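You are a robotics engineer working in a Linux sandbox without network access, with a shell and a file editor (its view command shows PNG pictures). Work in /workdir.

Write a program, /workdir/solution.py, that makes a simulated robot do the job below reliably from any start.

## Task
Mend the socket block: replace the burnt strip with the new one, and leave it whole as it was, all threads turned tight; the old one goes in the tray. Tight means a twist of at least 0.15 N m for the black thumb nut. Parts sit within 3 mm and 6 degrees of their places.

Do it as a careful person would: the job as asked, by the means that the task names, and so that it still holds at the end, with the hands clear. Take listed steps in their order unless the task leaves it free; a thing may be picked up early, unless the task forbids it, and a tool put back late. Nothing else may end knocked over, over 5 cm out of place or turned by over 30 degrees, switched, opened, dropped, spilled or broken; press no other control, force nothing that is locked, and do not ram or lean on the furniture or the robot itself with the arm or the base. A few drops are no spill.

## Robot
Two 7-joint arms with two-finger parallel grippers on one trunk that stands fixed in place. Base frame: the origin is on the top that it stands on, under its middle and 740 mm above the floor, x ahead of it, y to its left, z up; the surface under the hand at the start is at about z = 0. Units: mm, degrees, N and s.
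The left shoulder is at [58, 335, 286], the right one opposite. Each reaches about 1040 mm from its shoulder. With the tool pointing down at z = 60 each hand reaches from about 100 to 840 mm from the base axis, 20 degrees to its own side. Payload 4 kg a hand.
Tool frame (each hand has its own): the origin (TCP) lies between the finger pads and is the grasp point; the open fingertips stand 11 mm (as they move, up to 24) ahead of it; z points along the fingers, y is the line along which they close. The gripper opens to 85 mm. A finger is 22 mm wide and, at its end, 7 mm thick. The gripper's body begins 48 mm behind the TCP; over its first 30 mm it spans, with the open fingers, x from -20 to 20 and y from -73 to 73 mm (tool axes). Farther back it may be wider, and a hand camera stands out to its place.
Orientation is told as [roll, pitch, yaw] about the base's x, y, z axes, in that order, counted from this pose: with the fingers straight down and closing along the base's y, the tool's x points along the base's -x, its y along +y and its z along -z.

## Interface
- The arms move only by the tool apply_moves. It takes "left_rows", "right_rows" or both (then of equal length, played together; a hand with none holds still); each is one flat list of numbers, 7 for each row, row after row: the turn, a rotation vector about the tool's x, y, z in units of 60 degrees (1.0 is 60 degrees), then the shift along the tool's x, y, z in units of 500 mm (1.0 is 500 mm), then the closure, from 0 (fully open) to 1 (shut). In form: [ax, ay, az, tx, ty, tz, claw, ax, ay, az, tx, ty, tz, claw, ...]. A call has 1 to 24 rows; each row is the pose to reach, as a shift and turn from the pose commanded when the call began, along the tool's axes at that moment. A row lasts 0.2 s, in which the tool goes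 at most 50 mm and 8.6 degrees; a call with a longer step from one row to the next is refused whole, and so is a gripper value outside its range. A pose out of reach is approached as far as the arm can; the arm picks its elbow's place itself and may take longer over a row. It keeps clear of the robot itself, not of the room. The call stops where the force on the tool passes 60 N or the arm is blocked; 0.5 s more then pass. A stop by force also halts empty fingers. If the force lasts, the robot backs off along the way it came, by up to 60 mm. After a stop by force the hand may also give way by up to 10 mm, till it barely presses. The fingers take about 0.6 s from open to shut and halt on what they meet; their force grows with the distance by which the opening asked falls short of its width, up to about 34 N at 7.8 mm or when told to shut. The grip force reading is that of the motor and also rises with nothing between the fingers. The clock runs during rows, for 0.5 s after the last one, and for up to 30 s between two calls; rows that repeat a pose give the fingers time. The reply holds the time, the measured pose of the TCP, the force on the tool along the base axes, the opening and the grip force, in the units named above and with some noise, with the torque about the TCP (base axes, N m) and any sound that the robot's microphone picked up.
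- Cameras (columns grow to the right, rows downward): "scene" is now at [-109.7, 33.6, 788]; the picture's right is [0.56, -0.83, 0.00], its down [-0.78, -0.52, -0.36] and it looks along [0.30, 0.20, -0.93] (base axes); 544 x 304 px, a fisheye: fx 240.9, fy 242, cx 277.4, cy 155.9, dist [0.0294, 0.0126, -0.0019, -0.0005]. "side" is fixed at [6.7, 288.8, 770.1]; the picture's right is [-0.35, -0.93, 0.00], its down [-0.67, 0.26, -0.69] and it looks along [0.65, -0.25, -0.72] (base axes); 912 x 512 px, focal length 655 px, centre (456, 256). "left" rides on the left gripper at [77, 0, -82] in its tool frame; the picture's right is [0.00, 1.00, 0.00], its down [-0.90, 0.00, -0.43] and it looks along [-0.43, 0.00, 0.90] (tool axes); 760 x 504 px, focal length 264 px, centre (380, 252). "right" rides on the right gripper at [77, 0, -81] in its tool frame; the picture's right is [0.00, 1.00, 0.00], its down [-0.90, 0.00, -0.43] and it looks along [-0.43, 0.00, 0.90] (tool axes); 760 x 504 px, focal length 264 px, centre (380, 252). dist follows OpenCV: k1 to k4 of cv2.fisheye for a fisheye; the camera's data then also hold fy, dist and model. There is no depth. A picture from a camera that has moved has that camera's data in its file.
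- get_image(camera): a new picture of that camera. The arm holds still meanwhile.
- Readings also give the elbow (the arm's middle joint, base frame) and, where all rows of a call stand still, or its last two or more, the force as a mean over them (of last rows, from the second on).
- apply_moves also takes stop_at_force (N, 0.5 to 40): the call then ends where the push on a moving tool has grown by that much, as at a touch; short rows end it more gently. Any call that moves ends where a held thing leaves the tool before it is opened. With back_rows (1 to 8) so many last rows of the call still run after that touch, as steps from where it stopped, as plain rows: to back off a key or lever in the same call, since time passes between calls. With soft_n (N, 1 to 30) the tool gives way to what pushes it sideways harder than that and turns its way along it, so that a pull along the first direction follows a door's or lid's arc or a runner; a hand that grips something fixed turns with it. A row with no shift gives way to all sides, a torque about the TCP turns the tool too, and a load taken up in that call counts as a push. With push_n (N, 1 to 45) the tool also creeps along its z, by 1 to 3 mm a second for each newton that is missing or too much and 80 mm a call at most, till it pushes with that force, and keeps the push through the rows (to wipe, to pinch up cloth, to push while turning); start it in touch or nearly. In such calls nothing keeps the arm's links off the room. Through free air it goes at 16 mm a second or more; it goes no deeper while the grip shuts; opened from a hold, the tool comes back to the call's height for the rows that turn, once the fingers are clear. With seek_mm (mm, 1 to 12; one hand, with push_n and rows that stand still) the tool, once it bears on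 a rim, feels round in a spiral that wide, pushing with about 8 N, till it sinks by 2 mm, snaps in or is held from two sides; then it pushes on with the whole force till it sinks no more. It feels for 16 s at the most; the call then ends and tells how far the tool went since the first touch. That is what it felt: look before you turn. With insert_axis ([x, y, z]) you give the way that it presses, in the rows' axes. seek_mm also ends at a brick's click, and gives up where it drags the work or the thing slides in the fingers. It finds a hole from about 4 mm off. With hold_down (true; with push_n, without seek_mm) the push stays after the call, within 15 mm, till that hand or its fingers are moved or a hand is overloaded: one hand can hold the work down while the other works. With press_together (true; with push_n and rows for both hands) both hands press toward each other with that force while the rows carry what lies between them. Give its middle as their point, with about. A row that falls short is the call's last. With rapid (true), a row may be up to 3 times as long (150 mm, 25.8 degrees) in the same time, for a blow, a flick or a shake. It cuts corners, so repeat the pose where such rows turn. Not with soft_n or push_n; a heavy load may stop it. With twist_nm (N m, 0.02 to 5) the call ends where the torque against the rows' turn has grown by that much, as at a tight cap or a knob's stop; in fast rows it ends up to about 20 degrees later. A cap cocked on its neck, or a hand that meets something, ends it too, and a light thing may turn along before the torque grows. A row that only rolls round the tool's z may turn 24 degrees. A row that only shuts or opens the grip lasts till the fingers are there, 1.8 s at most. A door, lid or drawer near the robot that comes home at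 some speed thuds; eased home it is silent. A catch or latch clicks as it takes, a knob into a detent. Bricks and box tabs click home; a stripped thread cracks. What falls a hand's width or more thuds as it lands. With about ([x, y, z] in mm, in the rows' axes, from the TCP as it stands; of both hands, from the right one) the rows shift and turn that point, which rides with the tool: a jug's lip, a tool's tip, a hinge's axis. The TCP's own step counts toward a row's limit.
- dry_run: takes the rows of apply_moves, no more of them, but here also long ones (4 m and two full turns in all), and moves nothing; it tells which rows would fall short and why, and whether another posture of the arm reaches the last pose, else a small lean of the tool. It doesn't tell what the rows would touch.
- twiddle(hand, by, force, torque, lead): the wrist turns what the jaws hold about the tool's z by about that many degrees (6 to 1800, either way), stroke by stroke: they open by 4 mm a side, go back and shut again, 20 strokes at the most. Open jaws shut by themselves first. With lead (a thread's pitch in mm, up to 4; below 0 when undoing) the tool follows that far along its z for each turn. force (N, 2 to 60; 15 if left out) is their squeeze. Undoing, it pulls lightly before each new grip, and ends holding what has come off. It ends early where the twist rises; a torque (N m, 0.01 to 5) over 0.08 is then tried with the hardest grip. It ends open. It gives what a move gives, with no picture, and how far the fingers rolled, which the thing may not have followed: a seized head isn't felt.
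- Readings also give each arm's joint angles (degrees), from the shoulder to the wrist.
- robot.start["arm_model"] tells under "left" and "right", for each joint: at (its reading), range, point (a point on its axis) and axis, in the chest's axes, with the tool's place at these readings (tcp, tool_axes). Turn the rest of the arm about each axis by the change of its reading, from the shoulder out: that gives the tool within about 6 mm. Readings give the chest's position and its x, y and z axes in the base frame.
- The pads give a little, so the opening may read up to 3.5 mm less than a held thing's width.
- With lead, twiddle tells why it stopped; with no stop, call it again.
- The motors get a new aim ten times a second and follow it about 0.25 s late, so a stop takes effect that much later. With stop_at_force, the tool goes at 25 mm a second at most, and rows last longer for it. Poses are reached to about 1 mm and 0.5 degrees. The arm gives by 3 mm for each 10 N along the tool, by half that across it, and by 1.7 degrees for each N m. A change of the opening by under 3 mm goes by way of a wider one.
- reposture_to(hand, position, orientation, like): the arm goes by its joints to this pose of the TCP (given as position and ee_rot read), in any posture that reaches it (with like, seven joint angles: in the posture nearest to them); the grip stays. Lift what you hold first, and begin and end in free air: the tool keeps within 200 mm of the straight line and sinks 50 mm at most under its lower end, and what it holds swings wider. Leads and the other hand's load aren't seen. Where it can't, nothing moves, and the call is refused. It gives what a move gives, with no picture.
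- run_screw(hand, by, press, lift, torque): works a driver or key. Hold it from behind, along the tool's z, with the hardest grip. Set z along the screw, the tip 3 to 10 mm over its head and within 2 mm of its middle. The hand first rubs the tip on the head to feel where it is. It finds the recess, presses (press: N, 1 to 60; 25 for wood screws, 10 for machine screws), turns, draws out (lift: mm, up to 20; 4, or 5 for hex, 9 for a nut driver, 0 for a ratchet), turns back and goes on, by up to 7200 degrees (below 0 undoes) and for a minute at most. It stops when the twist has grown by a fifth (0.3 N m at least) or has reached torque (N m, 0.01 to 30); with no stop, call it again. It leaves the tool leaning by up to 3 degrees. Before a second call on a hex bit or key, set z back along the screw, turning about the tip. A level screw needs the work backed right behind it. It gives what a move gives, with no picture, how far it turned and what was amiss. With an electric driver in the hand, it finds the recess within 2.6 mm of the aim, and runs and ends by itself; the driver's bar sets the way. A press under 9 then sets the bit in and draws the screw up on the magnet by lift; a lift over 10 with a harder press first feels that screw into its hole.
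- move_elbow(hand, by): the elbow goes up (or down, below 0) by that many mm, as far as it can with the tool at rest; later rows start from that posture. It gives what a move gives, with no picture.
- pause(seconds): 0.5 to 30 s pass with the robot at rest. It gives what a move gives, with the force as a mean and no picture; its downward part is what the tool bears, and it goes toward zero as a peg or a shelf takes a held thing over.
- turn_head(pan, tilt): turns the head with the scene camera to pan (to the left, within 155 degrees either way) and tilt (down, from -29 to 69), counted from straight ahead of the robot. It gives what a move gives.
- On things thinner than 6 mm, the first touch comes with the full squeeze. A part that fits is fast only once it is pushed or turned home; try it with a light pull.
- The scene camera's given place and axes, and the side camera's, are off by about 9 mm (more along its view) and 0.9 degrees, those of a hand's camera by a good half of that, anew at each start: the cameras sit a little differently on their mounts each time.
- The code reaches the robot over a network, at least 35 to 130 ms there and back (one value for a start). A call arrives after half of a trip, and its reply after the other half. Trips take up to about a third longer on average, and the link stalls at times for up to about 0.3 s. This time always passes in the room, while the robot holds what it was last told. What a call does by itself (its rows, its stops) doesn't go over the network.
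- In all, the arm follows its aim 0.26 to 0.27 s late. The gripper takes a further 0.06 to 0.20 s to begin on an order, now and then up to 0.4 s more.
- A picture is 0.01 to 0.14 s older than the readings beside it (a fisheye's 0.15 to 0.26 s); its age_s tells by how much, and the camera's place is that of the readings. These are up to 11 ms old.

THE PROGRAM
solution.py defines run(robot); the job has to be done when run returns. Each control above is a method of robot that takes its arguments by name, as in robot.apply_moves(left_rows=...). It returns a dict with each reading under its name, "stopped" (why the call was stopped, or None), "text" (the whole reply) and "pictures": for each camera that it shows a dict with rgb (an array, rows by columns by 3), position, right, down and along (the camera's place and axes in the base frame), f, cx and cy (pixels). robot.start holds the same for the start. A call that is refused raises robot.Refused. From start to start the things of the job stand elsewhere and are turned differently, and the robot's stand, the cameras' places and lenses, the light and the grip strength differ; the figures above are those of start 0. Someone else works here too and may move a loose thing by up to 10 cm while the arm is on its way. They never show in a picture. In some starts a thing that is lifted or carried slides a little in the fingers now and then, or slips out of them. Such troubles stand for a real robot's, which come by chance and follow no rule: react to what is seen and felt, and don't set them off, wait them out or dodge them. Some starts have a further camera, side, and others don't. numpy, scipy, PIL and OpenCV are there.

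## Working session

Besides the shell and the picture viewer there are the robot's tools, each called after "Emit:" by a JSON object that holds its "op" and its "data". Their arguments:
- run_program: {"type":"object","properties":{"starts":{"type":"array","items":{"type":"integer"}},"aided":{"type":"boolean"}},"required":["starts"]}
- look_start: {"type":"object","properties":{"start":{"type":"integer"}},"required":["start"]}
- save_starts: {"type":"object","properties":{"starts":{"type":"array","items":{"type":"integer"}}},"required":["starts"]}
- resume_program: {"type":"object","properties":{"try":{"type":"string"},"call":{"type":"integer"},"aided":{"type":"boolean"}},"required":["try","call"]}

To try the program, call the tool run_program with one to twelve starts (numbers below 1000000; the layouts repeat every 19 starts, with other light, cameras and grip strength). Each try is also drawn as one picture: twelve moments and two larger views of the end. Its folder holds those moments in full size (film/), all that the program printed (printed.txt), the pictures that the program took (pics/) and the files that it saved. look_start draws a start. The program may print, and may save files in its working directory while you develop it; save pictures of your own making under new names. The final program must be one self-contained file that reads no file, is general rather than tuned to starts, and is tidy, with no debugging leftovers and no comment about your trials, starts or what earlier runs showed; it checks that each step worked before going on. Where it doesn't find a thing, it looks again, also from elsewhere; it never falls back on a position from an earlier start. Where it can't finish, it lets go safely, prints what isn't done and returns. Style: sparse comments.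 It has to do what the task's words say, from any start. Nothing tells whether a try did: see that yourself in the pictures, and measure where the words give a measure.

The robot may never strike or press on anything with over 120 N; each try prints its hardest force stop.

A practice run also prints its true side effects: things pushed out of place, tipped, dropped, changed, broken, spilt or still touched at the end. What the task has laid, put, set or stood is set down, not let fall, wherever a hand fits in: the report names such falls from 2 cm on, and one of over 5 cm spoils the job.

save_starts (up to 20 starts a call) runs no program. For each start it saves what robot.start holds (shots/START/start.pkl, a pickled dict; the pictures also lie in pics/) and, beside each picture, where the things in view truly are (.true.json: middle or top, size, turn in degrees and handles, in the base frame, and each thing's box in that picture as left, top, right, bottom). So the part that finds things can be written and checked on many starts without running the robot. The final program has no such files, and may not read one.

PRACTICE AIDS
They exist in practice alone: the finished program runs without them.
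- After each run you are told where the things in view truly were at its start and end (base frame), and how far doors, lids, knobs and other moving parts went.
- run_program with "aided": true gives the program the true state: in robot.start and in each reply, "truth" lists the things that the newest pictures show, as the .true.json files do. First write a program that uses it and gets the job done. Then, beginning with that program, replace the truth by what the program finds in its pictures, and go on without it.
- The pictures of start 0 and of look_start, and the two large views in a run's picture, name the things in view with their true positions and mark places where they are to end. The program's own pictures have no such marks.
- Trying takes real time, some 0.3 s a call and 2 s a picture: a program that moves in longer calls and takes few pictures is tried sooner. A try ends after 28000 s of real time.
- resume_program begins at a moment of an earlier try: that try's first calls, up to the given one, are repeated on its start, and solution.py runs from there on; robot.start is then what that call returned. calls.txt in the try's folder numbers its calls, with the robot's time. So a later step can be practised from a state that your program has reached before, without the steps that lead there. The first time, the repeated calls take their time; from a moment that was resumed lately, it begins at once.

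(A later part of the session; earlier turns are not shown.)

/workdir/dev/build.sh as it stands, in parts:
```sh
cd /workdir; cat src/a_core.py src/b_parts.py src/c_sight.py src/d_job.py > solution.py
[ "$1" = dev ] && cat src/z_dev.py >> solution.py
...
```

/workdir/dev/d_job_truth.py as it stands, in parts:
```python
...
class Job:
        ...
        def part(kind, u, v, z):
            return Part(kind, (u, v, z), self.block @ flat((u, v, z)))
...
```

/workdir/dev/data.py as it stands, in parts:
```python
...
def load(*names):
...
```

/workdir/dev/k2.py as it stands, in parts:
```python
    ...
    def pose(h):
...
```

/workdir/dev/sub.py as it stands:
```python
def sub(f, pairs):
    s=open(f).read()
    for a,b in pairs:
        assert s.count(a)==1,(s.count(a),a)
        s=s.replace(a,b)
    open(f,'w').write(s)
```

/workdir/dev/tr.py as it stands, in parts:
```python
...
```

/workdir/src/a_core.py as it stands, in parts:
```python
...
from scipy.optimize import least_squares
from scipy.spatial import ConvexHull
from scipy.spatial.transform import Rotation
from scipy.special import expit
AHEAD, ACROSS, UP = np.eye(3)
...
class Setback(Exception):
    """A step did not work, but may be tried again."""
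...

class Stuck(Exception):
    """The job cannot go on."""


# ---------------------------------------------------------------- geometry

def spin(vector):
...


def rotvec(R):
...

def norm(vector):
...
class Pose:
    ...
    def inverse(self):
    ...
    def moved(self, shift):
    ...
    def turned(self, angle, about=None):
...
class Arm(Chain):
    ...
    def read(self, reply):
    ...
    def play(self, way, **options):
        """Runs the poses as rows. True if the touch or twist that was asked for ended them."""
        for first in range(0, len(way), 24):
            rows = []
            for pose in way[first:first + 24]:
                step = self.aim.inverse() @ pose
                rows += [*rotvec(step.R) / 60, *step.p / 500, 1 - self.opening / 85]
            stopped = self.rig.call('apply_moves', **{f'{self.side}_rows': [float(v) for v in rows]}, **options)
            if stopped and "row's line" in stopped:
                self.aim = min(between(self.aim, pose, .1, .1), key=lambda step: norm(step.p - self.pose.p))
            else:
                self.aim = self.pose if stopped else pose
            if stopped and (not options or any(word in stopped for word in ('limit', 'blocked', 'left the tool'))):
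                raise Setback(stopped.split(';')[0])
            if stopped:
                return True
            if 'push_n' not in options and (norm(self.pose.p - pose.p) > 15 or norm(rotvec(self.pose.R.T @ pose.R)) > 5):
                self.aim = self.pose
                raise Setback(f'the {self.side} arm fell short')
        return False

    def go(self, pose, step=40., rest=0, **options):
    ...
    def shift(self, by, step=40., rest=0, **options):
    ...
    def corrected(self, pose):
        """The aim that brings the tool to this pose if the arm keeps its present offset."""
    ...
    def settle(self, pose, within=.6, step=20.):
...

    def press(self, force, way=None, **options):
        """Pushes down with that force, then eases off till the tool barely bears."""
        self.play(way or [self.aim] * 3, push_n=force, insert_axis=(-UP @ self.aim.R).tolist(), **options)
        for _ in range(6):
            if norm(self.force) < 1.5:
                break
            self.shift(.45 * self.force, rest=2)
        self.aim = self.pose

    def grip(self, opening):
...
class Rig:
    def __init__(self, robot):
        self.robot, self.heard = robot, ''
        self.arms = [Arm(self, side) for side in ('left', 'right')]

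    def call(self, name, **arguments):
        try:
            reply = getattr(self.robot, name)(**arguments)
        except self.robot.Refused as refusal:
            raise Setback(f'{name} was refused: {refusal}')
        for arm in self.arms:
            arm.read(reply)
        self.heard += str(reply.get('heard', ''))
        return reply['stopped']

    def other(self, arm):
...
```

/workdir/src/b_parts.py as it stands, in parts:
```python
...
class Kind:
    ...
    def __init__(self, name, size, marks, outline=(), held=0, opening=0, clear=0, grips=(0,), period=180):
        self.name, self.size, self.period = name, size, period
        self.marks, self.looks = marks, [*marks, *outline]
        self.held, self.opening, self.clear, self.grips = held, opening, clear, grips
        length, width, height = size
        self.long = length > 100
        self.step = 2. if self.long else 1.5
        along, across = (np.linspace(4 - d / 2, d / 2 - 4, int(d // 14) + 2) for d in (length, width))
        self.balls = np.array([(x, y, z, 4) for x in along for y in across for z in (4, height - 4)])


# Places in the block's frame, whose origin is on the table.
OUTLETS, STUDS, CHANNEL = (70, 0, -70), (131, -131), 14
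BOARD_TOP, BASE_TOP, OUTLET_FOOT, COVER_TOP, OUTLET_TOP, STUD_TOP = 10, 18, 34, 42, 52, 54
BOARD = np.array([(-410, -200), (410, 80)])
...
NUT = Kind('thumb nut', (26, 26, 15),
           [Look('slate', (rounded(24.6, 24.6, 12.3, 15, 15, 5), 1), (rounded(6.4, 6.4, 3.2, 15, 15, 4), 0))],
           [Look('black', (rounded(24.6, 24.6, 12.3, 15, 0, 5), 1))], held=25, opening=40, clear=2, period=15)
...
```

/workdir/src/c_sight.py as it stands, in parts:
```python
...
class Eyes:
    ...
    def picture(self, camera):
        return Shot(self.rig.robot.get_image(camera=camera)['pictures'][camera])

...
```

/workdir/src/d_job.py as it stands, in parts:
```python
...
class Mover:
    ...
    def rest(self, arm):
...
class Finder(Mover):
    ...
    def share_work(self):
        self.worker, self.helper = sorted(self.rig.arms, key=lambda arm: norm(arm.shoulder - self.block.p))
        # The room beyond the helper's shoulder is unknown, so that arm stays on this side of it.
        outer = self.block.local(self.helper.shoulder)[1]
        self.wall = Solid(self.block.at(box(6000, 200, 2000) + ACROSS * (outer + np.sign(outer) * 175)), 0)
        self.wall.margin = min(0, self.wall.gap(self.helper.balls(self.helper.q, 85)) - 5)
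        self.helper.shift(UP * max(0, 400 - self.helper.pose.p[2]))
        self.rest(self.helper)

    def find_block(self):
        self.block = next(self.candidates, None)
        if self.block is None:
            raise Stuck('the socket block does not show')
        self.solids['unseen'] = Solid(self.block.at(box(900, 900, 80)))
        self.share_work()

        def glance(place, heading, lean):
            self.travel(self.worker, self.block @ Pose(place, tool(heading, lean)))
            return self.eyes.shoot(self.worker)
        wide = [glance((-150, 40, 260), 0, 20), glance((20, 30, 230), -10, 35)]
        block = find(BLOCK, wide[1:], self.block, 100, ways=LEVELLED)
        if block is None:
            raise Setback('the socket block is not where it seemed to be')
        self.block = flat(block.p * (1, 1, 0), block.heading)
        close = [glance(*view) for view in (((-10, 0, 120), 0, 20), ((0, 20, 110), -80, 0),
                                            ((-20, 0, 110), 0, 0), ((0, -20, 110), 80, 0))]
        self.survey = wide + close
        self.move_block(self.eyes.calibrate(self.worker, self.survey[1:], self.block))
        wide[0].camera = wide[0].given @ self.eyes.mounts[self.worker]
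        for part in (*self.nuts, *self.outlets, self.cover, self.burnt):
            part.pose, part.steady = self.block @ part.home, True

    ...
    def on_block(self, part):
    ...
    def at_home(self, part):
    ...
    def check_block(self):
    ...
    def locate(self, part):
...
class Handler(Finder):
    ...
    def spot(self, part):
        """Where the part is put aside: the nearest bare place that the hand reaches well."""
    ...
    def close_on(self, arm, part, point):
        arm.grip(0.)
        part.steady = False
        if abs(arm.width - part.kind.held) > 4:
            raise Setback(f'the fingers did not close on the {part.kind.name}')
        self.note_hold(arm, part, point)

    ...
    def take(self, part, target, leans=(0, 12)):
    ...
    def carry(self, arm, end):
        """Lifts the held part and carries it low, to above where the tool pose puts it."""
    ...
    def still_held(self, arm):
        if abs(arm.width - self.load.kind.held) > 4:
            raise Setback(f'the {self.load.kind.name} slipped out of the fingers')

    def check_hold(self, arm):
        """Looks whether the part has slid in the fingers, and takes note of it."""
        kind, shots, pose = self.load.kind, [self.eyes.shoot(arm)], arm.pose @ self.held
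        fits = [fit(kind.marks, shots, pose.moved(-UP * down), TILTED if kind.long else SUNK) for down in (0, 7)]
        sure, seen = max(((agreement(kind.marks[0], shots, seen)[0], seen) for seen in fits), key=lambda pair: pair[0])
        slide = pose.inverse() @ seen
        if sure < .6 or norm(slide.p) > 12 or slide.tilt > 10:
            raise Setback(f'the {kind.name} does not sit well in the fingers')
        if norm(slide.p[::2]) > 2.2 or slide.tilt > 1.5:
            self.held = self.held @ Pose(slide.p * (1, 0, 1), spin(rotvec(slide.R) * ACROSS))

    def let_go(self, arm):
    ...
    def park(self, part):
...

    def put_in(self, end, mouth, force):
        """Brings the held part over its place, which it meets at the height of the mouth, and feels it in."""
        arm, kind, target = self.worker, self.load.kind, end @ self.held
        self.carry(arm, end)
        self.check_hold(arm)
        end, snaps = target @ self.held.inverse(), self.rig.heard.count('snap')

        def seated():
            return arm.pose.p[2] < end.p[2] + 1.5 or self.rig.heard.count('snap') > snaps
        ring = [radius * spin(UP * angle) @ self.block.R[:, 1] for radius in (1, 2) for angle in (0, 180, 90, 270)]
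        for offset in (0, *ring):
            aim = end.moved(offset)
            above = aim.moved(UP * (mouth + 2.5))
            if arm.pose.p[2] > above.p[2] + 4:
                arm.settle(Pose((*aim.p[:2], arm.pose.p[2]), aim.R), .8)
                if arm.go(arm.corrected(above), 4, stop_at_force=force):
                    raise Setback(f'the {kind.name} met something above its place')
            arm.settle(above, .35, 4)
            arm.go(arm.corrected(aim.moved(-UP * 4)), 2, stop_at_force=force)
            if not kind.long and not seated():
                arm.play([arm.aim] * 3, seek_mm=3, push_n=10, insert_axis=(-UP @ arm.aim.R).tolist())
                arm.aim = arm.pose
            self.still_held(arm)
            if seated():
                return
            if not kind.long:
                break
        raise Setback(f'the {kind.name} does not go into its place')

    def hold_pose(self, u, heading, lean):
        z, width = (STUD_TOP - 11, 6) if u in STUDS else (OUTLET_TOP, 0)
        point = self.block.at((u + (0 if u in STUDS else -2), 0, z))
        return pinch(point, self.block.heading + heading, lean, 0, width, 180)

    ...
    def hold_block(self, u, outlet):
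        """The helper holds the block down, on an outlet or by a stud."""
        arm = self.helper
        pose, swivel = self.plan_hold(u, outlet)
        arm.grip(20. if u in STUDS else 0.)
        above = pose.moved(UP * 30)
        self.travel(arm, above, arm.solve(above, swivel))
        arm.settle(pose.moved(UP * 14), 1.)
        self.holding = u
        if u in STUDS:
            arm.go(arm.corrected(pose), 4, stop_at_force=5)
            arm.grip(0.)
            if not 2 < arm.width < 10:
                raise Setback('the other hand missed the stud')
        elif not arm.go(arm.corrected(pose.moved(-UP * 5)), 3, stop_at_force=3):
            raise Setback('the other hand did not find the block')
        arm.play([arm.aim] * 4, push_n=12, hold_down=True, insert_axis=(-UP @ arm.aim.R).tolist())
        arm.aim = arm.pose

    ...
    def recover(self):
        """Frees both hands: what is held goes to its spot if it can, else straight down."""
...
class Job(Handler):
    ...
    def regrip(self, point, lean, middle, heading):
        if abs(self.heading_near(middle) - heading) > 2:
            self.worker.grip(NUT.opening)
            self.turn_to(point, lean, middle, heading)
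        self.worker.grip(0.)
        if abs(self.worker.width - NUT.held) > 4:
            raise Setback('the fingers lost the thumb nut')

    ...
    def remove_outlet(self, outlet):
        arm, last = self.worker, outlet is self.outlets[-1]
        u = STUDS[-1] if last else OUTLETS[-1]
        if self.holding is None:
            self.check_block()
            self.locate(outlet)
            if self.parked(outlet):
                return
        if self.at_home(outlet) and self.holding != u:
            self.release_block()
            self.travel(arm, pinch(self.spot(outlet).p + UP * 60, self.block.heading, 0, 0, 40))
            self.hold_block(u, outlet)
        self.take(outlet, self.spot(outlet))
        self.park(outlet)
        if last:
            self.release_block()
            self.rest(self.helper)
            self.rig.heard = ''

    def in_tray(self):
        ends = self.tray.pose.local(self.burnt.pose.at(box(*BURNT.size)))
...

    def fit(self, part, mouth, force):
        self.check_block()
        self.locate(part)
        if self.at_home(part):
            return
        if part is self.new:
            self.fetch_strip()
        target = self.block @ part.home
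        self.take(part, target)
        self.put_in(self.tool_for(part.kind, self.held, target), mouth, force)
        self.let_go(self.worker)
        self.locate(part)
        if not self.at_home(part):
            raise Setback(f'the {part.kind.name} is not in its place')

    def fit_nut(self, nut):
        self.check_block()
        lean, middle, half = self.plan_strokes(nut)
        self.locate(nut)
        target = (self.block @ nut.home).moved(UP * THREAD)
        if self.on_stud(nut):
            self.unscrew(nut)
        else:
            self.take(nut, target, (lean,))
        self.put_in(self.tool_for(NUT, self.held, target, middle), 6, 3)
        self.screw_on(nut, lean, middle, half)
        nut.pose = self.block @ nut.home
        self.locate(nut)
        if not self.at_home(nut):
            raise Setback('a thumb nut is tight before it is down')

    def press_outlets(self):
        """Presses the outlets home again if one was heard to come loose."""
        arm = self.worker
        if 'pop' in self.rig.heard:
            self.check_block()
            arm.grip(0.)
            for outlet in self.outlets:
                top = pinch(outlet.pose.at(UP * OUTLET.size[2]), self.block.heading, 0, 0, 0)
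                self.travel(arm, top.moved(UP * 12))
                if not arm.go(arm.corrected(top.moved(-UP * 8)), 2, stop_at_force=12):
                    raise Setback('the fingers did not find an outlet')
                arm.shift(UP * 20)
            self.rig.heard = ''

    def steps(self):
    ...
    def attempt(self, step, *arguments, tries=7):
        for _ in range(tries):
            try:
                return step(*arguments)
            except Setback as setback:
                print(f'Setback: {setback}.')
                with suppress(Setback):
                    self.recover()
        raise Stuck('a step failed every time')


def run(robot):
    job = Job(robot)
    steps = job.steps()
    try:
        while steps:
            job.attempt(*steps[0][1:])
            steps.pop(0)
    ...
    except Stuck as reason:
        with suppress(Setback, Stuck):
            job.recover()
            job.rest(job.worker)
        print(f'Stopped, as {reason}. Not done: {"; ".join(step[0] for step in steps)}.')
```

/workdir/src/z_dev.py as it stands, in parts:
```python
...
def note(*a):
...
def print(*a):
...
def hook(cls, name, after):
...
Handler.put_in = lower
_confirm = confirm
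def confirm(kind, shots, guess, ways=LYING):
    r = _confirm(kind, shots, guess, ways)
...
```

```bash
cd /workdir; cp -r src src_016; python3 - <<'E'
import sys; sys.path.insert(0,'dev')
from sub import sub
sub('src/a_core.py',[
("""            if 'push_n' not in options and (norm(self.pose.p - pose.p) > 15 or norm(rotvec(self.pose.R.T @ pose.R)) > 5):
""","""            short = norm(self.pose.p - pose.p) > 15 or norm(rotvec(self.pose.R.T @ pose.R)) > 5
            if short and 'push_n' not in options:
"""),
('''    def press(self, force, way=None, **options):
        """Pushes down with that force, then eases off till the tool barely bears."""
        self.play(way or [self.aim] * 3, push_n=force, insert_axis=(-UP @ self.aim.R).tolist(), **options)
        for _ in range(6):
            if norm(self.force) < 1.5:
                break
            self.shift(.45 * self.force, rest=2)
        self.aim = self.pose
''','''    def push(self, way, force, **options):
        self.play(way, push_n=force, insert_axis=(-UP @ self.aim.R).tolist(), **options)

    def press(self, force, circle=0., swing=0.):
        """Pushes down while feeling round in a circle, then eases off; gives the height that it got down to."""
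        way = [self.aim.moved(circle * min(1, k / 8) * spin(UP * 45 * k)[0]).turned(swing * np.sin(1.26 * k))
               for k in range(1, 16 if circle else 3)]
        self.push(way + [self.aim], force)
        height = self.pose.p[2]
        for _ in range(6):
            if norm(self.force) < 2:
                break
            self.shift(.35 * self.force, rest=2)
        self.aim = self.pose
        return height
'''),
("""        self.robot, self.heard = robot, ''
""","""        self.robot, self.snaps = robot, 0
"""),
("""    def call(self, name, **arguments):
        try:
            reply = getattr(self.robot, name)(**arguments)
        except self.robot.Refused as refusal:
            raise Setback(f'{name} was refused: {refusal}')
        for arm in self.arms:
            arm.read(reply)
        self.heard += str(reply.get('heard', ''))
        return reply['stopped']
""","""    def ask(self, name, **arguments):
        try:
            reply = getattr(self.robot, name)(**arguments)
        except self.robot.Refused as refusal:
            raise Setback(f'{name} was refused: {refusal}')
        # An outlet snaps as it goes home and pops as it comes loose.
        heard = str(reply.get('heard'))
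        self.snaps += heard.count('snap') - heard.count('pop')
        return reply

    def call(self, name, **arguments):
        reply = self.ask(name, **arguments)
        for arm in self.arms:
            arm.read(reply)
        return reply['stopped']
"""),
('''class Stuck(Exception):
    """The job cannot go on."""
''','''class Stuck(Exception):
    """The job cannot go on."""


MISHAPS = Setback, QhullError, ValueError, cv2.error
'''),
("from scipy.spatial import ConvexHull\n","from scipy.spatial import ConvexHull, QhullError\n"),
])
sub('src/c_sight.py',[("self.rig.robot.get_image(camera=camera)['pictures']","self.rig.ask('get_image', camera=camera)['pictures']")])
s=open('src/d_job.py').read()
a=s.index("    def put_in("); b=s.index("    def hold_pose(")
s=s[:a]+'''    def put_in(self, end, mouth, force):
        """Brings the held part over its place, which it meets at the height of the mouth, and feels it in."""
        arm, kind, target, snaps = self.worker, self.load.kind, end @ self.held, self.rig.snaps
        self.carry(arm, end)
        if kind is not NUT:
            self.check_hold(arm)
        end = target @ self.held.inverse()
        above = end.moved(UP * (mouth + 2.5))
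        if arm.pose.p[2] > above.p[2] + 4:
            arm.settle(Pose((*end.p[:2], arm.pose.p[2]), end.R), .8)
            if arm.go(arm.corrected(above), 4, stop_at_force=force) and arm.pose.p[2] > above.p[2] + 4:
                raise Setback(f'the {kind.name} met something above its place')
        arm.settle(above, .35, 4)
        arm.go(arm.corrected(end.moved(-UP * 5)), 2, stop_at_force=force)
        height, circles = arm.pose.p[2], [0, 1.5, 2.5, 2.5, 3.5]
        while height > end.p[2] + 2 and not (kind is OUTLET and self.rig.snaps > snaps):
            self.still_held(arm)
            if not circles:
                raise Setback(f'the {kind.name} does not go into its place')
            circle = circles.pop(0)
            height = arm.press(3 if circle else force, circle, .8 * kind.long)
        self.still_held(arm)

'''+s[b:]
open('src/d_job.py','w').write(s)
sub('src/d_job.py',[
("""        arm.play([arm.aim] * 4, push_n=12, hold_down=True, insert_axis=(-UP @ arm.aim.R).tolist())
""","""        arm.push([arm.aim] * 4, 12, hold_down=True)
"""),
("        if norm(slide.p[::2]) > 2.2 or slide.tilt > 1.5:","        if norm(slide.p[::2]) > (3.5 if kind is NEW else 2) or slide.tilt > (2.5 if kind is NEW else 1.5):"),
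("            self.rig.heard = ''\n\n    def in_tray","            self.rig.snaps = 0\n\n    def in_tray"),
("""        self.block = next(self.candidates, None)
        if self.block is None:
            raise Stuck('the socket block does not show')
""","""        guess = next(self.candidates, None)
        if guess is None:
            raise Stuck('the socket block does not show')
        self.block = guess
"""),
("""        self.rest(self.helper)


# ---------------------------------------------------------------- the job""","""        if self.block:
            self.rest(self.helper)


# ---------------------------------------------------------------- the job"""),
("""    def fit(self, part, mouth, force):
        self.check_block()
        self.locate(part)
        if self.at_home(part):
            return
        if part is self.new:
""","""    def found_home(self, part):
        self.locate(part)
        if self.on_block(part) and not self.at_home(part):
            with suppress(Setback):
                self.check_block()
            self.locate(part)
        return self.at_home(part)

    def fit(self, part, mouth, force):
        if self.on_block(part) and self.found_home(part):
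            return
        if self.on_block(part):
            self.take(part, self.spot(part))
            self.park(part)
        self.check_block()
        self.locate(part)
        if part is self.new:
"""),
("""        self.let_go(self.worker)
        self.locate(part)
        if not self.at_home(part):
""","""        self.let_go(self.worker)
        if not self.found_home(part):
"""),
("middle), 6, 3)","middle), 6, 6)"),
("""        self.locate(nut)
        if not self.at_home(nut):
""","""        if not self.found_home(nut):
"""),
('''        """Presses the outlets home again if one was heard to come loose."""
        arm = self.worker
        if 'pop' in self.rig.heard:
''','''        """Presses the outlets down, unless all have been heard to snap home and stay there."""
        arm = self.worker
        if self.rig.snaps < len(self.outlets):
'''),
("""2, stop_at_force=12):
                    raise Setback('the fingers did not find an outlet')
                arm.shift(UP * 20)
            self.rig.heard = ''
""","""2, stop_at_force=3):
                    raise Setback('the fingers did not find an outlet')
                arm.press(12)
                arm.shift(UP * 20)
            self.rig.snaps = len(self.outlets)
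"""),
("""            except Setback as setback:
                print(f'Setback: {setback}.')
                with suppress(Setback):
""","""            except MISHAPS as mishap:
                print(f'Setback: {mishap}.')
                with suppress(*MISHAPS):
"""),
("""        with suppress(Setback, Stuck):
            job.recover()
            job.rest(job.worker)
""","""        with suppress(Stuck, *MISHAPS):
            job.recover()
            if job.block:
                job.rest(job.worker)
"""),
])
E
grep -n "heard" src/*.py dev/fake.py; python3 dev/tr.py 016_start73 860 960 confirm | cut -c1-200 | head -90
```

```text
src/a_core.py:362:        heard = str(reply.get('heard'))
src/a_core.py:363:        self.snaps += heard.count('snap') - heard.count('pop')
src/d_job.py:866:        """Presses the outlets down, unless all have been heard to snap home and stay there."""
src/z_dev.py:45:            DEV['trace'].write('%d %.1f %s %s %s p%s w%.1f g%.0f f%s tq%s %s %s\n' % (self.n, r['t'], side[0], '<'.join(names[1:4]), {a: b for a, b in k.items() if 'rows' not in a and a not in ('hand', 'position', 'orientation', 'like', 'insert_axis')} or '', r[side + '_position'], r[side + '_gripper_width'], r[side + '_finger_force'], r.get(side + '_mean force', r[side + '_wrist_force']), r[side + '_wrist_torque'], r['stopped'] or '', r.get('heard') or ''))
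src/z_dev.py:50:            if r.get('heard'): note('  heard', r['heard'], names[1:4])
535 860.5 l settle<put_in<lower  p[657.2 74.1 95.1] w58.2 g37 f[0.1 -0.8 -1.3] tq[0.05 -0.01 0.0] H [-0.1 -0.1  0.2] y 0.1 t 0
536 861.3 l settle<put_in<lower  p[655.6 72.2 94.0] w58.2 g37 f[0.3 0.0 -0.9] tq[0.02 0.0 -0.04] H [0.3 0.1 0.1] y 0.1 t 0
537 862.1 l settle<put_in<lower  p[655.8 72.6 94.7] w58.2 g36 f[-0.2 -0.6 -0.7] tq[0.01 -0.01 -0.01] H [-0.5  0.4 -0.2] y -0.4 t 0
538 864.3 l put_in<lower<fit {F: 5} p[657.4 71.4 65.7] w58.2 g37 f[0.3 -1.5 -0.9] tq[0.01 0.03 0.01] H [ 0.1  0.3 -0.2] y 0.1 t 0
539 865.1 l settle<put_in<lower  p[657.1 72.6 66.5] w58.2 g36 f[0.6 -0.8 0.0] tq[0.0 0.01 -0.04] H [-0.2 -0.6  0.6] y 0.1 t 0
540 865.9 l settle<put_in<lower  p[655.1 72.9 65.3] w58.2 g36 f[-0.3 -0.1 -0.5] tq[0.01 -0.03 -0.01] H [-0.2 -0.2  0.4] y 0.1 t 0
541 866.8 l settle<put_in<lower  p[655.3 73.0 65.1] w58.2 g36 f[0.3 -0.1 -0.6] tq[-0.02 0.0 0.01] H [-0.  -0.1  0.2] y -0.4 t 0
542 867.6 l settle<put_in<lower  p[657.4 71.5 66.7] w58.2 g36 f[-0.9 -0.4 -0.6] tq[-0.01 -0.03 -0.03] H [ 0.1 -0.7 -0.2] y 0.1 t 0
543 868.4 l settle<put_in<lower  p[656.6 72.6 66.2] w58.2 g36 f[0.0 -1.0 -1.0] tq[0.03 0.01 0.0] H [ 0.3 -0.5  0.3] y -0.4 t 0
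544 870.3 l put_in<lower<fit {F: 5} p[656.0 72.7 60.2] w58.2 g36 f[0.2 -1.8 -0.9] tq[-0.03 0.03 -0.05] STOP6 the force on the tool change H [-0.4 -0.5  0.3] y 0.5 t 1
545 871.3 l settle<put_in<lower  p[657.2 74.1 66.2] w58.2 g37 f[0.7 -1.0 -1.0] tq[-0.02 0.0 -0.02] H [ 0.  -0.1  0.3] y 0.2 t 1
546 872.2 l settle<put_in<lower  p[656.7 73.2 64.8] w58.2 g36 f[-0.4 0.5 -1.3] tq[0.04 -0.04 0.0] H [ 0.4  0.2 -0.1] y 0.2 t 1
547 873.0 l settle<put_in<lower  p[656.3 73.4 65.6] w58.2 g36 f[-0.8 -0.1 -1.0] tq[-0.01 -0.02 0.0] H [-0.1  0.3  0.7] y -0.3 t 1
548 875.3 l put_in<lower<fit {F: 5} p[655.2 72.1 56.8] w58.2 g36 f[-0.7 -3.1 -1.2] tq[-0.03 0.0 0.08] STOP8 the force on the tool change pop H [-0.2 -0.2 -0.1] y -0.1 t 2
## 875   heard pop ['put_in' 'lower' 'fit']
549 876.7 l settle<put_in<lower  p[656.7 72.8 66.4] w58.2 g37 f[-0.6 -0.5 -1.7] tq[0.02 -0.02 0.0] H [ 0.4 -0.2 -0.5] y -0.1 t 2
550 877.5 l settle<put_in<lower  p[656.1 70.9 65.4] w58.2 g36 f[0.4 -0.3 -0.8] tq[0.0 0.01 -0.01] H [-0.2 -0.3  0.5] y -0.1 t 2
551 878.3 l settle<put_in<lower  p[656.2 70.9 65.3] w58.2 g37 f[-0.2 -0.4 -0.8] tq[-0.03 -0.02 -0.02] H [-0.2 -0.3  0.4] y -0.1 t 2
552 879.1 l settle<put_in<lower  p[656.1 70.9 65.9] w58.2 g36 f[0.2 0.0 -1.4] tq[-0.01 0.0 0.02] H [-0.2 -0.3 -0. ] y -0.1 t 2
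553 880.0 l settle<put_in<lower  p[656.8 72.3 65.1] w58.2 g37 f[-1.1 1.1 -0.4] tq[0.01 0.03 0.0] H [-0.5  0.1  0.2] y -0.1 t 2
554 881.7 l put_in<lower<fit {F: 5} p[656.8 71.9 60.2] w58.2 g36 f[-2.3 -0.6 -0.7] tq[-0.03 0.02 0.02] STOP6 the force on the tool change H [ 0.5 -0.2  0.3] y -0.1 t 2
555 882.7 l settle<put_in<lower  p[656.3 73.1 65.4] w58.2 g37 f[-1.0 -0.6 -1.2] tq[0.06 -0.01 0.01]  pop H [-0.1 -0.1  0.5] y -0.3 t 2
## 883   heard pop ['settle' 'put_in' 'lower']
556 883.5 l settle<put_in<lower  p[654.8 72.3 66.5] w58.2 g36 f[0.0 0.4 -0.3] tq[0.01 -0.02 0.02] H [0.5 0.2 0.6] y -0.3 t 2
557 884.3 l settle<put_in<lower  p[655.8 72.0 65.8] w58.2 g37 f[0.8 -0.6 -1.7] tq[-0.01 0.01 0.02] H [ 0.5 -0.2 -0.1] y 0.2 t 2
558 885.1 l settle<put_in<lower  p[654.6 72.2 67.4] w58.2 g37 f[-0.2 0.2 -1.2] tq[-0.04 0.0 0.02] H [0.3 0.  0.5] y -0.3 t 2
559 885.9 l settle<put_in<lower  p[654.9 73.1 64.4] w58.2 g37 f[0.7 1.2 -1.5] tq[-0.01 0.02 -0.03] H [-0.4 -0.1  0.5] y -0.3 t 2
560 888.6 l put_in<lower<fit {F: 5} p[656.6 71.3 51.3] w58.2 g37 f[-0.7 0.1 -0.8] tq[0.03 -0.09 -0.01] STOP10 the force on the tool change H [0.3 0.2 0.4] y 0.3 t 2
561 890.0 l settle<put_in<lower  p[657.1 72.8 64.8] w58.2 g36 f[-2.6 -0.7 -1.3] tq[0.0 0.11 -0.08] H [-0.3 -0.3 -0.1] y -0.4 t 2
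562 891.6 l settle<put_in<lower  p[657.8 72.0 66.4] w58.2 g37 f[-0.3 0.4 -0.2] tq[-0.02 -0.03 -0.01] H [ 0.5 -0.1  0.5] y 0.1 t 1
563 893.2 l settle<put_in<lower  p[656.9 72.2 66.0] w58.2 g37 f[-0.5 -0.5 -1.2] tq[0.01 -0.01 0.02] H [-0.5  0.1  0.1] y -0.4 t 2
564 894.8 l settle<put_in<lower  p[657.8 73.1 65.7] w58.2 g37 f[-0.3 1.0 1.3] tq[-0.01 -0.19 0.01] H [-0.4 -0.2 -0.2] y 0.1 t 1
565 896.4 l settle<put_in<lower  p[656.3 72.3 65.8] w58.2 g37 f[1.2 -0.5 -0.3] tq[-0.03 0.01 0.01] H [-0.2  0.2 -0.1] y -0.4 t 2
566 898.2 l put_in<lower<fit {F: 5} p[656.7 71.3 58.7] w58.2 g37 f[-0.8 0.5 0.4] tq[-0.03 0.01 -0.05] STOP6 the force on the tool change H [-0.7  0.2 -0.2] y 0.1 t 2
567 899.2 l settle<put_in<lower  p[656.6 73.7 65.7] w58.2 g36 f[-0.7 -1.9 -0.7] tq[-0.03 0.05 -0.27] H [ 0.2 -0.4 -0.2] y 0.5 t 2
568 900.0 l settle<put_in<lower  p[656.6 73.9 66.2] w58.2 g37 f[-0.4 -2.4 -0.9] tq[-0.03 -0.01 -0.34] H [ 0.2 -0.2  0.3] y 0.4 t 2
569 900.9 l settle<put_in<lower  p[656.6 75.1 65.9] w58.2 g37 f[-0.3 -3.0 0.1] tq[-0.08 -0.11 -0.17]  pop H [ 0.4 -0.1 -0. ] y 0.2 t 1
## 901   heard pop ['settle' 'put_in' 'lower']
570 901.7 l settle<put_in<lower  p[657.3 74.9 66.7] w58.2 g37 f[-0.2 -1.3 0.0] tq[-0.09 -0.13 -0.11] H [ 0.  -0.2 -0.2] y 0.1 t 2
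571 902.6 l settle<put_in<lower  p[655.5 75.0 66.0] w58.2 g37 f[0.7 -1.7 0.1] tq[0.01 -0.37 -0.08] H [ 0.3 -0.1  0.1] y 0.0 t 1
572 904.2 l put_in<lower<fit {F: 5} p[656.4 74.8 63.3] w58.2 g37 f[-0.6 -0.8 0.8] tq[0.02 -0.21 -0.02] STOP5 the force on the tool change snap H [0.2 0.6 0.4] y 0.1 t 1
## 904   heard snap ['put_in' 'lower' 'fit']
## 904   seat [ 0.   2.4 16. ]
573 906.2 l grip<let_go<fit  p[655.1 75.9 62.4] w78.4 g0 f[-0.1 0.01 0.19] tq[0.02 -0.04 0.02]
574 907.4 l back_off<let_go<fit  p[656.5 77.1 108.2] w78.4 g0 f[-0.3 -0.7 -0.4] tq[0.0 -0.02 -0.01]
575 908.6 l grip<view<look_at  p[656.6 77.0 108.1] w85.3 g0 f[-0.1 0.12 -0.15] tq[0.03 0.0 0.04]
576 909.9 l travel<view<look_at  p[638.8 74.9 196.7] w85.3 g0 f[0.1 -0.3 0.3] tq[0.0 0.01 -0.02]
577 picture 72 ['view' 'look_at' 'study' 'locate']
578 911.3 l travel<view<look_at  p[637.9 14.0 196.5] w85.3 g0 f[1.1 1.1 -0.3] tq[0.0 0.0 -0.02]
579 picture 73 ['view' 'look_at' 'study' 'locate']
## 911   study cover True [ 0.1 -0.2 31.5] 0.00 tilt 0.3 err [ 0.1  1.1 -1.1] yaw -0.1 truetilt 23
## 911   located cover [ 0.1 -0.2 31.5] 0.00 tilt 0.3 err [ 0.1  1.1 -1.1] yaw -0.1 truetilt 23
## 911 Setback: the cover is not in its place.
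580 912.7 r travel<rest<recover  p[384.6 -260.4 482.6] w20.1 g0 f[0.2 0.0 -0.3] tq[0.01 0.01 0.02]
581 913.8 l travel<view<check_block  p[637.3 73.3 154.4] w85.3 g0 f[-0.1 0.1 0.0] tq[-0.01 0.03 0.02]
582 picture 74 ['view' 'check_block' 'fit']
## 914   block [656.2  72.3   0.4] 0.08
583 915.0 l travel<view<look_at  p[636.6 71.1 191.2] w85.3 g0 f[-0.2 0.1 -0.3] tq[0.01 0.01 0.02]
584 picture 75 ['view' 'look_at' 'locate' 'fit']
## 915   located cover [-0.1  1.  31.5] -0.00 tilt 0.3 err [ 0.1  2.4 -1.1] yaw 0.0 truetilt 23
585 916.6 l travel<reach_for<take  p[656.9 76.0 102.9] w78.5 g0 f[-0.4 0.2 -0.7] tq[0.02 -0.01 -0.03]
586 917.7 l settle<reach_for<take  p[656.6 75.2 76.0] w78.5 g0 f[-0.5 -0.6 0.4] tq[0.01 -0.04 0.04]
587 918.5 l settle<reach_for<take  p[656.5 72.3 79.2] w78.5 g0 f[0.6 -0.4 -0.1] tq[0.02 0.0 0.02]
588 919.3 l settle<reach_for<take  p[655.6 73.9 79.0] w78.5 g0 f[0.9 -0.3 0.2] tq[0.0 -0.05 0.0]
589 picture 76 ['reach_for' 'take' 'fit']
590 921.0 l descend<reach_for<take {F: 8} p[654.5 72.9 60.9] w78.5 g0 f[0.9 -0.1 0.0] tq[0.0 0.02 0.0]
591 921.9 l descend<reach_for<take  p[655.7 72.7 60.0] w78.5 g0 f[0.0 0.2 0.4] tq[-0.01 0.01 0.05]
592 923.6 l grip<close_on<take  p[655.9 72.7 60.5] w63.0 g36 f[-0.14 0.08 0.27] tq[-0.01 -0.02 0.0]
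## 924 Setback: the fingers did not close on the cover.
593 924.6 l grip<recover  p[656.0 72.7 60.5] w73.2 g0 f[-0.21 -0.12 0.02] tq[0.06 0.0 0.0]
594 925.8 l back_off<recover  p[658.5 73.3 106.2] w73.2 g0 f[-0.1 -0.2 0.9] tq[-0.01 0.02 0.01]
595 926.7 r travel<rest<recover  p[384.5 -259.3 482.7] w20.1 g0 f[0.1 0.2 0.4] tq[0.01 -0.02 0.01]
596 928.0 l grip<view<check_block  p[658.5 72.9 105.4] w85.0 g0 f[0.01 0.06 -0.19] tq[-0.01 -0.01 0.0]
597 929.2 l travel<view<check_block  p[638.1 70.5 154.4] w85.0 g0 f[-0.7 -0.4 0.4] tq[0.02 -0.02 0.0]
598 picture 77 ['view' 'check_block' 'fit']
## 929   block [656.2  72.4   0.4] 0.09
599 930.3 l travel<view<look_at  p[640.7 71.2 193.5] w85.0 g0 f[0.7 0.8 -1.1] tq[-0.03 0.03 0.01]
600 picture 78 ['view' 'look_at' 'study' 'locate']
601 931.7 l travel<view<look_at  p[637.1 11.3 196.3] w85.0 g0 f[-0.4 1.1 0.7] tq[-0.01 -0.03 0.01]
602 picture 79 ['view' 'look_at' 'study' 'locate']
## 932   study cover True [-0.   0.6 31.1] -0.20 tilt 0.3 err [ 0.2  0.1 -1.5] yaw -0.1 truetilt 22
## 932   located cover [-0.   0.6 31.1] -0.20 tilt 0.3 err [ 0.2  0.1 -1.5] yaw -0.1 truetilt 22
603 933.5 l travel<reach_for<take  p[656.2 75.9 105.7] w78.5 g0 f[0.7 1.6 -0.5] tq[-0.04 -0.01 0.01]
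604 934.7 l settle<reach_for<take  p[656.9 74.9 78.1] w78.5 g0 f[-0.2 0.7 -0.1] tq[0.0 0.02 0.0]
605 935.7 l settle<reach_for<take  p[655.3 71.8 78.5] w78.5 g0 f[1.0 0.4 0.0] tq[-0.02 0.02 0.02]
606 936.5 l settle<reach_for<take  p[655.3 73.2 78.0] w78.5 g0 f[-0.6 0.7 -0.4] tq[-0.02 0.01 -0.02]
607 picture 80 ['reach_for' 'take' 'fit']
608 938.1 l descend<reach_for<take {F: 8} p[656.9 72.8 59.8] w78.5 g0 f[-1.0 0.5 0.4] tq[-0.02 -0.01 0.0]
609 939.9 l grip<close_on<take  p[656.9 72.8 60.1] w62.9 g37 f[-0.11 -0.01 0.24] tq[-0.03 -0.11 0.04]
## 940 Setback: the fingers did not close on the cover.
```

```bash
cd /workdir; python3 - <<'E'
import sys; sys.path.insert(0,'dev')
from sub import sub
sub('src/b_parts.py',[("""for z in (4, height - 4)])

""","""for z in (4, height - 4)])

    def fills(self, width):
        return -4 < width - self.held < max(4, self.held / 7)

""")])
sub('src/d_job.py',[
("        if abs(arm.width - part.kind.held) > 4:","        if not part.kind.fills(arm.width):"),
("        if abs(arm.width - self.load.kind.held) > 4:","        if not self.load.kind.fills(arm.width):"),
("        if abs(self.worker.width - NUT.held) > 4:","        if not NUT.fills(self.worker.width):"),
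("arm.settle(above, .35, 4)","arm.settle(above, .5, 4)"),
])
sub('src/z_dev.py',[("_confirm = confirm\n","hook(Arm, 'press', lambda s, r, *a: note('  press', a, float(r), s.pose.p))\n_confirm = confirm\n")])
E
cat dev/fake.py; bash dev/build.sh; export OPENBLAS_NUM_THREADS=1; time bash dev/allfake.sh
```

```text
"""Kinematic stand-in for the robot: checks the planning on all layouts without the simulator."""
import sys,pickle,json,glob,time,types,os
import numpy as np
os.chdir('/tmp')
src=''.join(open(f'/workdir/src/{f}.py').read() for f in ('a_core','b_parts','c_sight','d_job','z_dev'))
G={}; exec(compile(src,'sol','exec'),G); globals().update({k:v for k,v in G.items() if not k.startswith('__') and k!='print'})
def truth(s):
    seen={}
    for f in glob.glob(f'/workdir/shots/{s}/pics/*.true.json'):
        for t in json.load(open(f))['things']:
            if 'centre' in t: seen[(t['name'],tuple(t['centre']))]=t
    T=list(seen.values())
    if not any('block leaflet' in t['name'] for t in T): T.append(dict(name='socket block leaflet',centre=[700,-285,133],size=[420,193,265],yaw=180,foot_top_z=[0,265]))
    return T
def tpose(t,hint,z=None):
    return flat([*t['centre'][:2],t['foot_top_z'][0] if z is None else z],hint+wrap(t['yaw']-hint,180))
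class Fake:
    class Refused(Exception): pass
    def __init__(s,n):
        s.start=pickle.load(open(f'/workdir/shots/{n}/start.pkl','rb')); s.T=truth(n)
        s.C={k:Chain(s.start,k) for k in ('left','right')}; s.q={k:np.array(s.start[k+'_joint angles']) for k in s.C}
        s.w={k:85. for k in s.C}; s.t=0; s.swings=0; s.cmd={}; s.pics=0; s.calls=0; s.tq=0
    def named(s,name): return [t for t in s.T if name in t['name']][0]
    def reply(s,stopped=None):
        r=dict(stopped=stopped,t=s.t,text=''); s.calls+=1
        for k,C in s.C.items():
            P=C.forward(s.q[k])[0]
            r.update({k+'_position':P.p,k+'_ee_rot':Rotation.from_matrix(P.R@LEVEL).as_euler('xyz',degrees=True),k+'_joint angles':s.q[k],k+'_gripper_width':s.w[k],k+'_finger_force':0,k+'_wrist_force':[0,0,0],k+'_wrist_torque':[0,0,.4*(s.w[k]<30)]})
        return r
    def pause(s,seconds): s.t+=seconds; return s.reply()
    def apply_moves(s,left_rows=None,right_rows=None,**kw):
        k='left' if left_rows else 'right'; rows=np.array(left_rows or right_rows).reshape(-1,7); C=s.C[k]; P=C.forward(s.q[k])[0]
        way=[P@Pose(r[3:6]*500,spin(r[:3]*60)) for r in rows]; stopped=None
        fr=sys._getframe(1); names=[]; loc={}
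        while fr: names.append(fr.f_code.co_name); loc={**fr.f_locals,**loc}; fr=fr.f_back
        if 'stop_at_force' in kw:
            up=None
            if 'hold_block' in names and loc['u'] not in STUDS: up=5
            elif 'touch_down' in names or 'put_in' in names:
                fr=sys._getframe(1)
                while fr.f_code.co_name not in ('touch_down','put_in'): fr=fr.f_back
                d=fr.f_locals['end'].p[2]-way[-1].p[2]; up=d if d>0 else None
            if up: way=[way[-1].moved(UP*up)]; stopped='touch'
        if 'twist_nm' in kw and loc['left']<.3: way=way[:1]; stopped='twist'
        prev=P
        for p in way:
            if not stopped:
                rv=rotvec(prev.R.T@p.R); assert norm(p.p-prev.p)<50.5 and (norm(rv)<8.7 or (norm(rv[:2])<1 and norm(rv)<24)),(names[:6],rv,p.p-prev.p)
            qs=C.trace(s.q[k],between(prev,p,20,8))
            if qs is None: print('   !! cannot follow',names[2:7],s.q[k]); break
            s.t+=max(.2,np.abs(qs[-1]-s.q[k]).max()/55); s.q[k]=qs[-1]; prev=p
        s.t+=.65
        w=85*(1-rows[-1,6])
        if w<1 and s.cmd.get(k,85)>1: w=loc['part'].kind.held if 'close_on' in names else 25 if 'regrip' in names else 6 if loc.get('u') in STUDS else 0
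        elif w<1: w=s.w[k]
        s.w[k]=w; s.cmd[k]=85*(1-rows[-1,6])
        return s.reply(stopped)
    def reposture_to(s,hand,position,orientation,like):
        s.t+=2+np.abs(s.q[hand]-like).max()/40; s.q[hand]=np.array(like); s.swings+=1; return s.reply()
class FakeShot(Shot):
    def __init__(s): s.given=s.camera=Pose([0,0,0])
    def hide(s,*a): pass
def stub(f):
    t=f.named('block cover'); B=tpose(t,bearing(t['centre']),0)
    def shoot(e,arm): f.pics+=1; return FakeShot()
    Eyes.shoot=shoot; Eyes.calibrate=lambda e,arm,shots,block:B
    def bare(points): l=B.local(points); return (l[...,1]<330)&(l[...,1]>-240)
    G.update(rough_blocks=lambda shots:[B],find=lambda kind,shots,near,*a,**k:near,confirm=lambda kind,shots,guess,ways=0:(guess,1.),
             find_leaflet=lambda *a:tpose(f.named('block leaflet'),B.heading,0),bare_wood=lambda *a:bare,
             sightings=lambda looks,*a:[tpose(f.named('tray' if looks is TRAY.looks else 'new strip'),B.heading)])
    Handler.check_hold=lambda s,arm:s.eyes.shoot(arm)
if __name__=='__main__':
    verbose='-v' in sys.argv; note0=G['note']
    G['print']=print; G['note']=lambda *a: print(*a) if verbose or a[0].strip() in ('fetch',) else None
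    for n in [int(a) for a in sys.argv[1:] if a!='-v']:
        f=Fake(n); stub(f); t=time.time(); print(n,'-----')
        run(f)
        print('sim %.0f s, swings %d, pics %d, calls %d, cpu %.0f'%(f.t,f.swings,f.pics,f.calls,time.time()-t))
1651 solution.py
0 -----
 fetch left [955.7 35. 36.2] -35.0 lean 52.9 80 to [631. -40. 36.2]
Setback: the fingers did not find an outlet.
Setback: the fingers did not find an outlet.
Setback: the fingers did not find an outlet.
Setback: the fingers did not find an outlet.
Setback: the fingers did not find an outlet.
Setback: the fingers did not find an outlet.
Setback: the fingers did not find an outlet.
Stopped, as a step failed every time. Not done: see that the outlets are home; screw the near thumb nut tight; screw the far thumb nut tight; see that the outlets stayed home; take the hand away.
sim 690 s, swings 2, pics 71, calls 414, cpu 19
1 -----
 fetch left [863. -61.1 37.7] -39.0 lean 45.0 34.0 to [681.3 -36.3 37.7]
Setback: the fingers did not find an outlet.
Setback: the fingers did not find an outlet.
Setback: the fingers did not find an outlet.
Setback: the fingers did not find an outlet.
Setback: the fingers did not find an outlet.
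Setback: the fingers did not find an outlet.
Setback: the fingers did not find an outlet.
Stopped, as a step failed every time. Not done: see that the outlets are home; screw the near thumb nut tight; screw the far thumb nut tight; see that the outlets stayed home; take the hand away.
sim 690 s, swings 2, pics 71, calls 415, cpu 9
2 -----
Setback: the fingers did not find an outlet.
Setback: the fingers did not find an outlet.
Setback: the fingers did not find an outlet.
Setback: the fingers did not find an outlet.
Setback: the fingers did not find an outlet.
Setback: the fingers did not find an outlet.
Setback: the fingers did not find an outlet.
Stopped, as a step failed every time. Not done: see that the outlets are home; screw the near thumb nut tight; screw the far thumb nut tight; see that the outlets stayed home; take the hand away.
sim 570 s, swings 0, pics 68, calls 350, cpu 6
3 -----
 fetch left [ 858.8 -142. 30.2] -41.0 lean 52.9 48.5 to [671.6 -58. 40.2]
Setback: the fingers did not find an outlet.
Setback: the fingers did not find an outlet.
Setback: the fingers did not find an outlet.
Setback: the fingers did not find an outlet.
Setback: the fingers did not find an outlet.
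Setback: the fingers did not find an outlet.
Setback: the fingers did not find an outlet.
Stopped, as a step failed every time. Not done: see that the outlets are home; screw the near thumb nut tight; screw the far thumb nut tight; see that the outlets stayed home; take the hand away.
sim 628 s, swings 4, pics 71, calls 380, cpu 10
4 -----
 fetch left [848. 120.5 43. ] -38.0 lean 34.9 67.5 to [614.4 -18.4 43. ]
Setback: the fingers did not find an outlet.
Setback: the fingers did not find an outlet.
Setback: the fingers did not find an outlet.
Setback: the fingers did not find an outlet.
Setback: the fingers did not find an outlet.
Setback: the fingers did not find an outlet.
Setback: the fingers did not find an outlet.
Stopped, as a step failed every time. Not done: see that the outlets are home; screw the near thumb nut tight; screw the far thumb nut tight; see that the outlets stayed home; take the hand away.
sim 687 s, swings 2, pics 71, calls 413, cpu 20
5 -----
 fetch left [804.5 -73. 39. ] -4.2e-14 lean 34.9 34.0 to [671.5 -40. 39. ]
Setback: the fingers did not find an outlet.
Setback: the fingers did not find an outlet.
Setback: the fingers did not find an outlet.
Setback: the fingers did not find an outlet.
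Setback: the fingers did not find an outlet.
Setback: the fingers did not find an outlet.
Setback: the fingers did not find an outlet.
Stopped, as a step failed every time. Not done: see that the outlets are home; screw the near thumb nut tight; screw the far thumb nut tight; see that the outlets stayed home; take the hand away.
sim 673 s, swings 0, pics 71, calls 401, cpu 7
6 -----
 fetch left [915. 45.9 37.7] -39.0 lean 45.0 48.5 to [801.3 -16.3 37.7]
 fetch left [785.2 -12. 39.3] -14.9 lean 20.0 34.0 to [745.2 -12. 39.3]
Setback: the fingers did not find an outlet.
Setback: the fingers did not find an outlet.
Setback: the fingers did not find an outlet.
Setback: the fingers did not find an outlet.
Setback: the fingers did not find an outlet.
Setback: the fingers did not find an outlet.
Setback: the fingers did not find an outlet.
Stopped, as a step failed every time. Not done: see that the outlets are home; screw the near thumb nut tight; screw the far thumb nut tight; see that the outlets stayed home; take the hand away.
sim 708 s, swings 2, pics 74, calls 431, cpu 9
7 -----
 fetch right [777.1 -22. 39.3] 57.0 lean 20.0 34.0 to [660.2 -0. 39.3]
Setback: the fingers did not find an outlet.
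Setback: the fingers did not find an outlet.
Setback: the fingers did not find an outlet.
Setback: the fingers did not find an outlet.
Setback: the fingers did not find an outlet.
Setback: the fingers did not find an outlet.
Setback: the fingers did not find an outlet.
Stopped, as a step failed every time. Not done: see that the outlets are home; screw the near thumb nut tight; screw the far thumb nut tight; see that the outlets stayed home; take the hand away.
sim 631 s, swings 3, pics 71, calls 378, cpu 7
8 -----
 fetch right [968.8 -72.7 36.2] 17.0 lean 52.9 34.0 to [656.4 -30.3 36.2]
Setback: the fingers did not find an outlet.
Setback: the fingers did not find an outlet.
Setback: the fingers did not find an outlet.
Setback: the fingers did not find an outlet.
Setback: the fingers did not find an outlet.
Setback: the fingers did not find an outlet.
Setback: the fingers did not find an outlet.
Stopped, as a step failed every time. Not done: see that the outlets are home; screw the near thumb nut tight; screw the far thumb nut tight; see that the outlets stayed home; take the hand away.
sim 706 s, swings 5, pics 71, calls 418, cpu 10
9 -----
 fetch right [910.3 19.1 36.2] 43.0 lean 52.9 48.5 to [679. -40. 36.2]
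Setback: the fingers did not find an outlet.
Setback: the fingers did not find an outlet.
Setback: the fingers did not find an outlet.
Setback: the fingers did not find an outlet.
Setback: the fingers did not find an outlet.
Setback: the fingers did not find an outlet.
Setback: the fingers did not find an outlet.
Stopped, as a step failed every time. Not done: see that the outlets are home; screw the near thumb nut tight; screw the far thumb nut tight; see that the outlets stayed home; take the hand away.
sim 694 s, swings 2, pics 71, calls 406, cpu 8
10 -----
 fetch left [921. 16.2 37.7] -9.0 lean 45.0 34.0 to [680.9 -20. 37.7]
Setback: the fingers did not find an outlet.
Setback: the fingers did not find an outlet.
Setback: the fingers did not find an outlet.
Setback: the fingers did not find an outlet.
Setback: the fingers did not find an outlet.
Setback: the fingers did not find an outlet.
Setback: the fingers did not find an outlet.
Stopped, as a step failed every time. Not done: see that the outlets are home; screw the near thumb nut tight; screw the far thumb nut tight; see that the outlets stayed home; take the hand away.
sim 684 s, swings 1, pics 71, calls 412, cpu 8
11 -----
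Setback: the fingers did not find an outlet.
Setback: the fingers did not find an outlet.
Setback: the fingers did not find an outlet.
Setback: the fingers did not find an outlet.
Setback: the fingers did not find an outlet.
Setback: the fingers did not find an outlet.
Setback: the fingers did not find an outlet.
Stopped, as a step failed every time. Not done: see that the outlets are home; screw the near thumb nut tight; screw the far thumb nut tight; see that the outlets stayed home; take the hand away.
sim 589 s, swings 6, pics 68, calls 361, cpu 7
12 -----
 fetch left [882.1 74. 37.7] -51.0 lean 45.0 48.5 to [681.3 -36.3 37.7]
Setback: the fingers did not find an outlet.
Setback: the fingers did not find an outlet.
Setback: the fingers did not find an outlet.
Setback: the fingers did not find an outlet.
Setback: the fingers did not find an outlet.
Setback: the fingers did not find an outlet.
Setback: the fingers did not find an outlet.
Stopped, as a step failed every time. Not done: see that the outlets are home; screw the near thumb nut tight; screw the far thumb nut tight; see that the outlets stayed home; take the hand away.
sim 688 s, swings 2, pics 71, calls 414, cpu 9
13 -----
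 fetch left [948.4 -36.1 34.5] -23.0 lean 59.9 67.5 to [568.7 -56.9 34.5]
Setback: the fingers did not find an outlet.
Setback: the fingers did not find an outlet.
Setback: the fingers did not find an outlet.
Setback: the fingers did not find an outlet.
Setback: the fingers did not find an outlet.
Setback: the fingers did not find an outlet.
Setback: the fingers did not find an outlet.
Stopped, as a step failed every time. Not done: see that the outlets are home; screw the near thumb nut tight; screw the far thumb nut tight; see that the outlets stayed home; take the hand away.
sim 695 s, swings 3, pics 71, calls 415, cpu 11
14 -----
Setback: the fingers did not find an outlet.
Setback: the fingers did not find an outlet.
Setback: the fingers did not find an outlet.
Setback: the fingers did not find an outlet.
Setback: the fingers did not find an outlet.
Setback: the fingers did not find an outlet.
Setback: the fingers did not find an outlet.
Stopped, as a step failed every time. Not done: see that the outlets are home; screw the near thumb nut tight; screw the far thumb nut tight; see that the outlets stayed home; take the hand away.
sim 660 s, swings 1, pics 68, calls 398, cpu 7
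15 -----
 fetch right [ 982.2 -155.8 26.2] -1.0 lean 52.9 80 to [627. -80. 36.2]
Setback: the fingers did not find an outlet.
Setback: the fingers did not find an outlet.
Setback: the fingers did not find an outlet.
Setback: the fingers did not find an outlet.
Setback: the fingers did not find an outlet.
Setback: the fingers did not find an outlet.
Setback: the fingers did not find an outlet.
Stopped, as a step failed every time. Not done: see that the outlets are home; screw the near thumb nut tight; screw the far thumb nut tight; see that the outlets stayed home; take the hand away.
sim 713 s, swings 5, pics 71, calls 420, cpu 9
16 -----
 fetch right [ 956.4 -145.9 31.7] 10.9 lean 45.0 57.0 to [656.9 -40. 41.7]
Setback: the fingers did not find an outlet.
Setback: the fingers did not find an outlet.
Setback: the fingers did not find an outlet.
Setback: the fingers did not find an outlet.
Setback: the fingers did not find an outlet.
Setback: the fingers did not find an outlet.
Setback: the fingers did not find an outlet.
Stopped, as a step failed every time. Not done: see that the outlets are home; screw the near thumb nut tight; screw the far thumb nut tight; see that the outlets stayed home; take the hand away.
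sim 697 s, swings 2, pics 71, calls 411, cpu 8
17 -----
Setback: the fingers did not find an outlet.
Setback: the fingers did not find an outlet.
Setback: the fingers did not find an outlet.
Setback: the fingers did not find an outlet.
Setback: the fingers did not find an outlet.
Setback: the fingers did not find an outlet.
Setback: the fingers did not find an outlet.
Stopped, as a step failed every time. Not done: see that the outlets are home; screw the near thumb nut tight; screw the far thumb nut tight; see that the outlets stayed home; take the hand away.
sim 571 s, swings 0, pics 68, calls 349, cpu 5
18 -----
Setback: the fingers did not find an outlet.
Setback: the fingers did not find an outlet.
Setback: the fingers did not find an outlet.
Setback: the fingers did not find an outlet.
Setback: the fingers did not find an outlet.
Setback: the fingers did not find an outlet.
Setback: the fingers did not find an outlet.
Stopped, as a step failed every time. Not done: see that the outlets are home; screw the near thumb nut tight; screw the far thumb nut tight; see that the outlets stayed home; take the hand away.
sim 574 s, swings 2, pics 68, calls 353, cpu 5
real	1m45.836s
user	2m53.847s
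sys	0m0.680s
```

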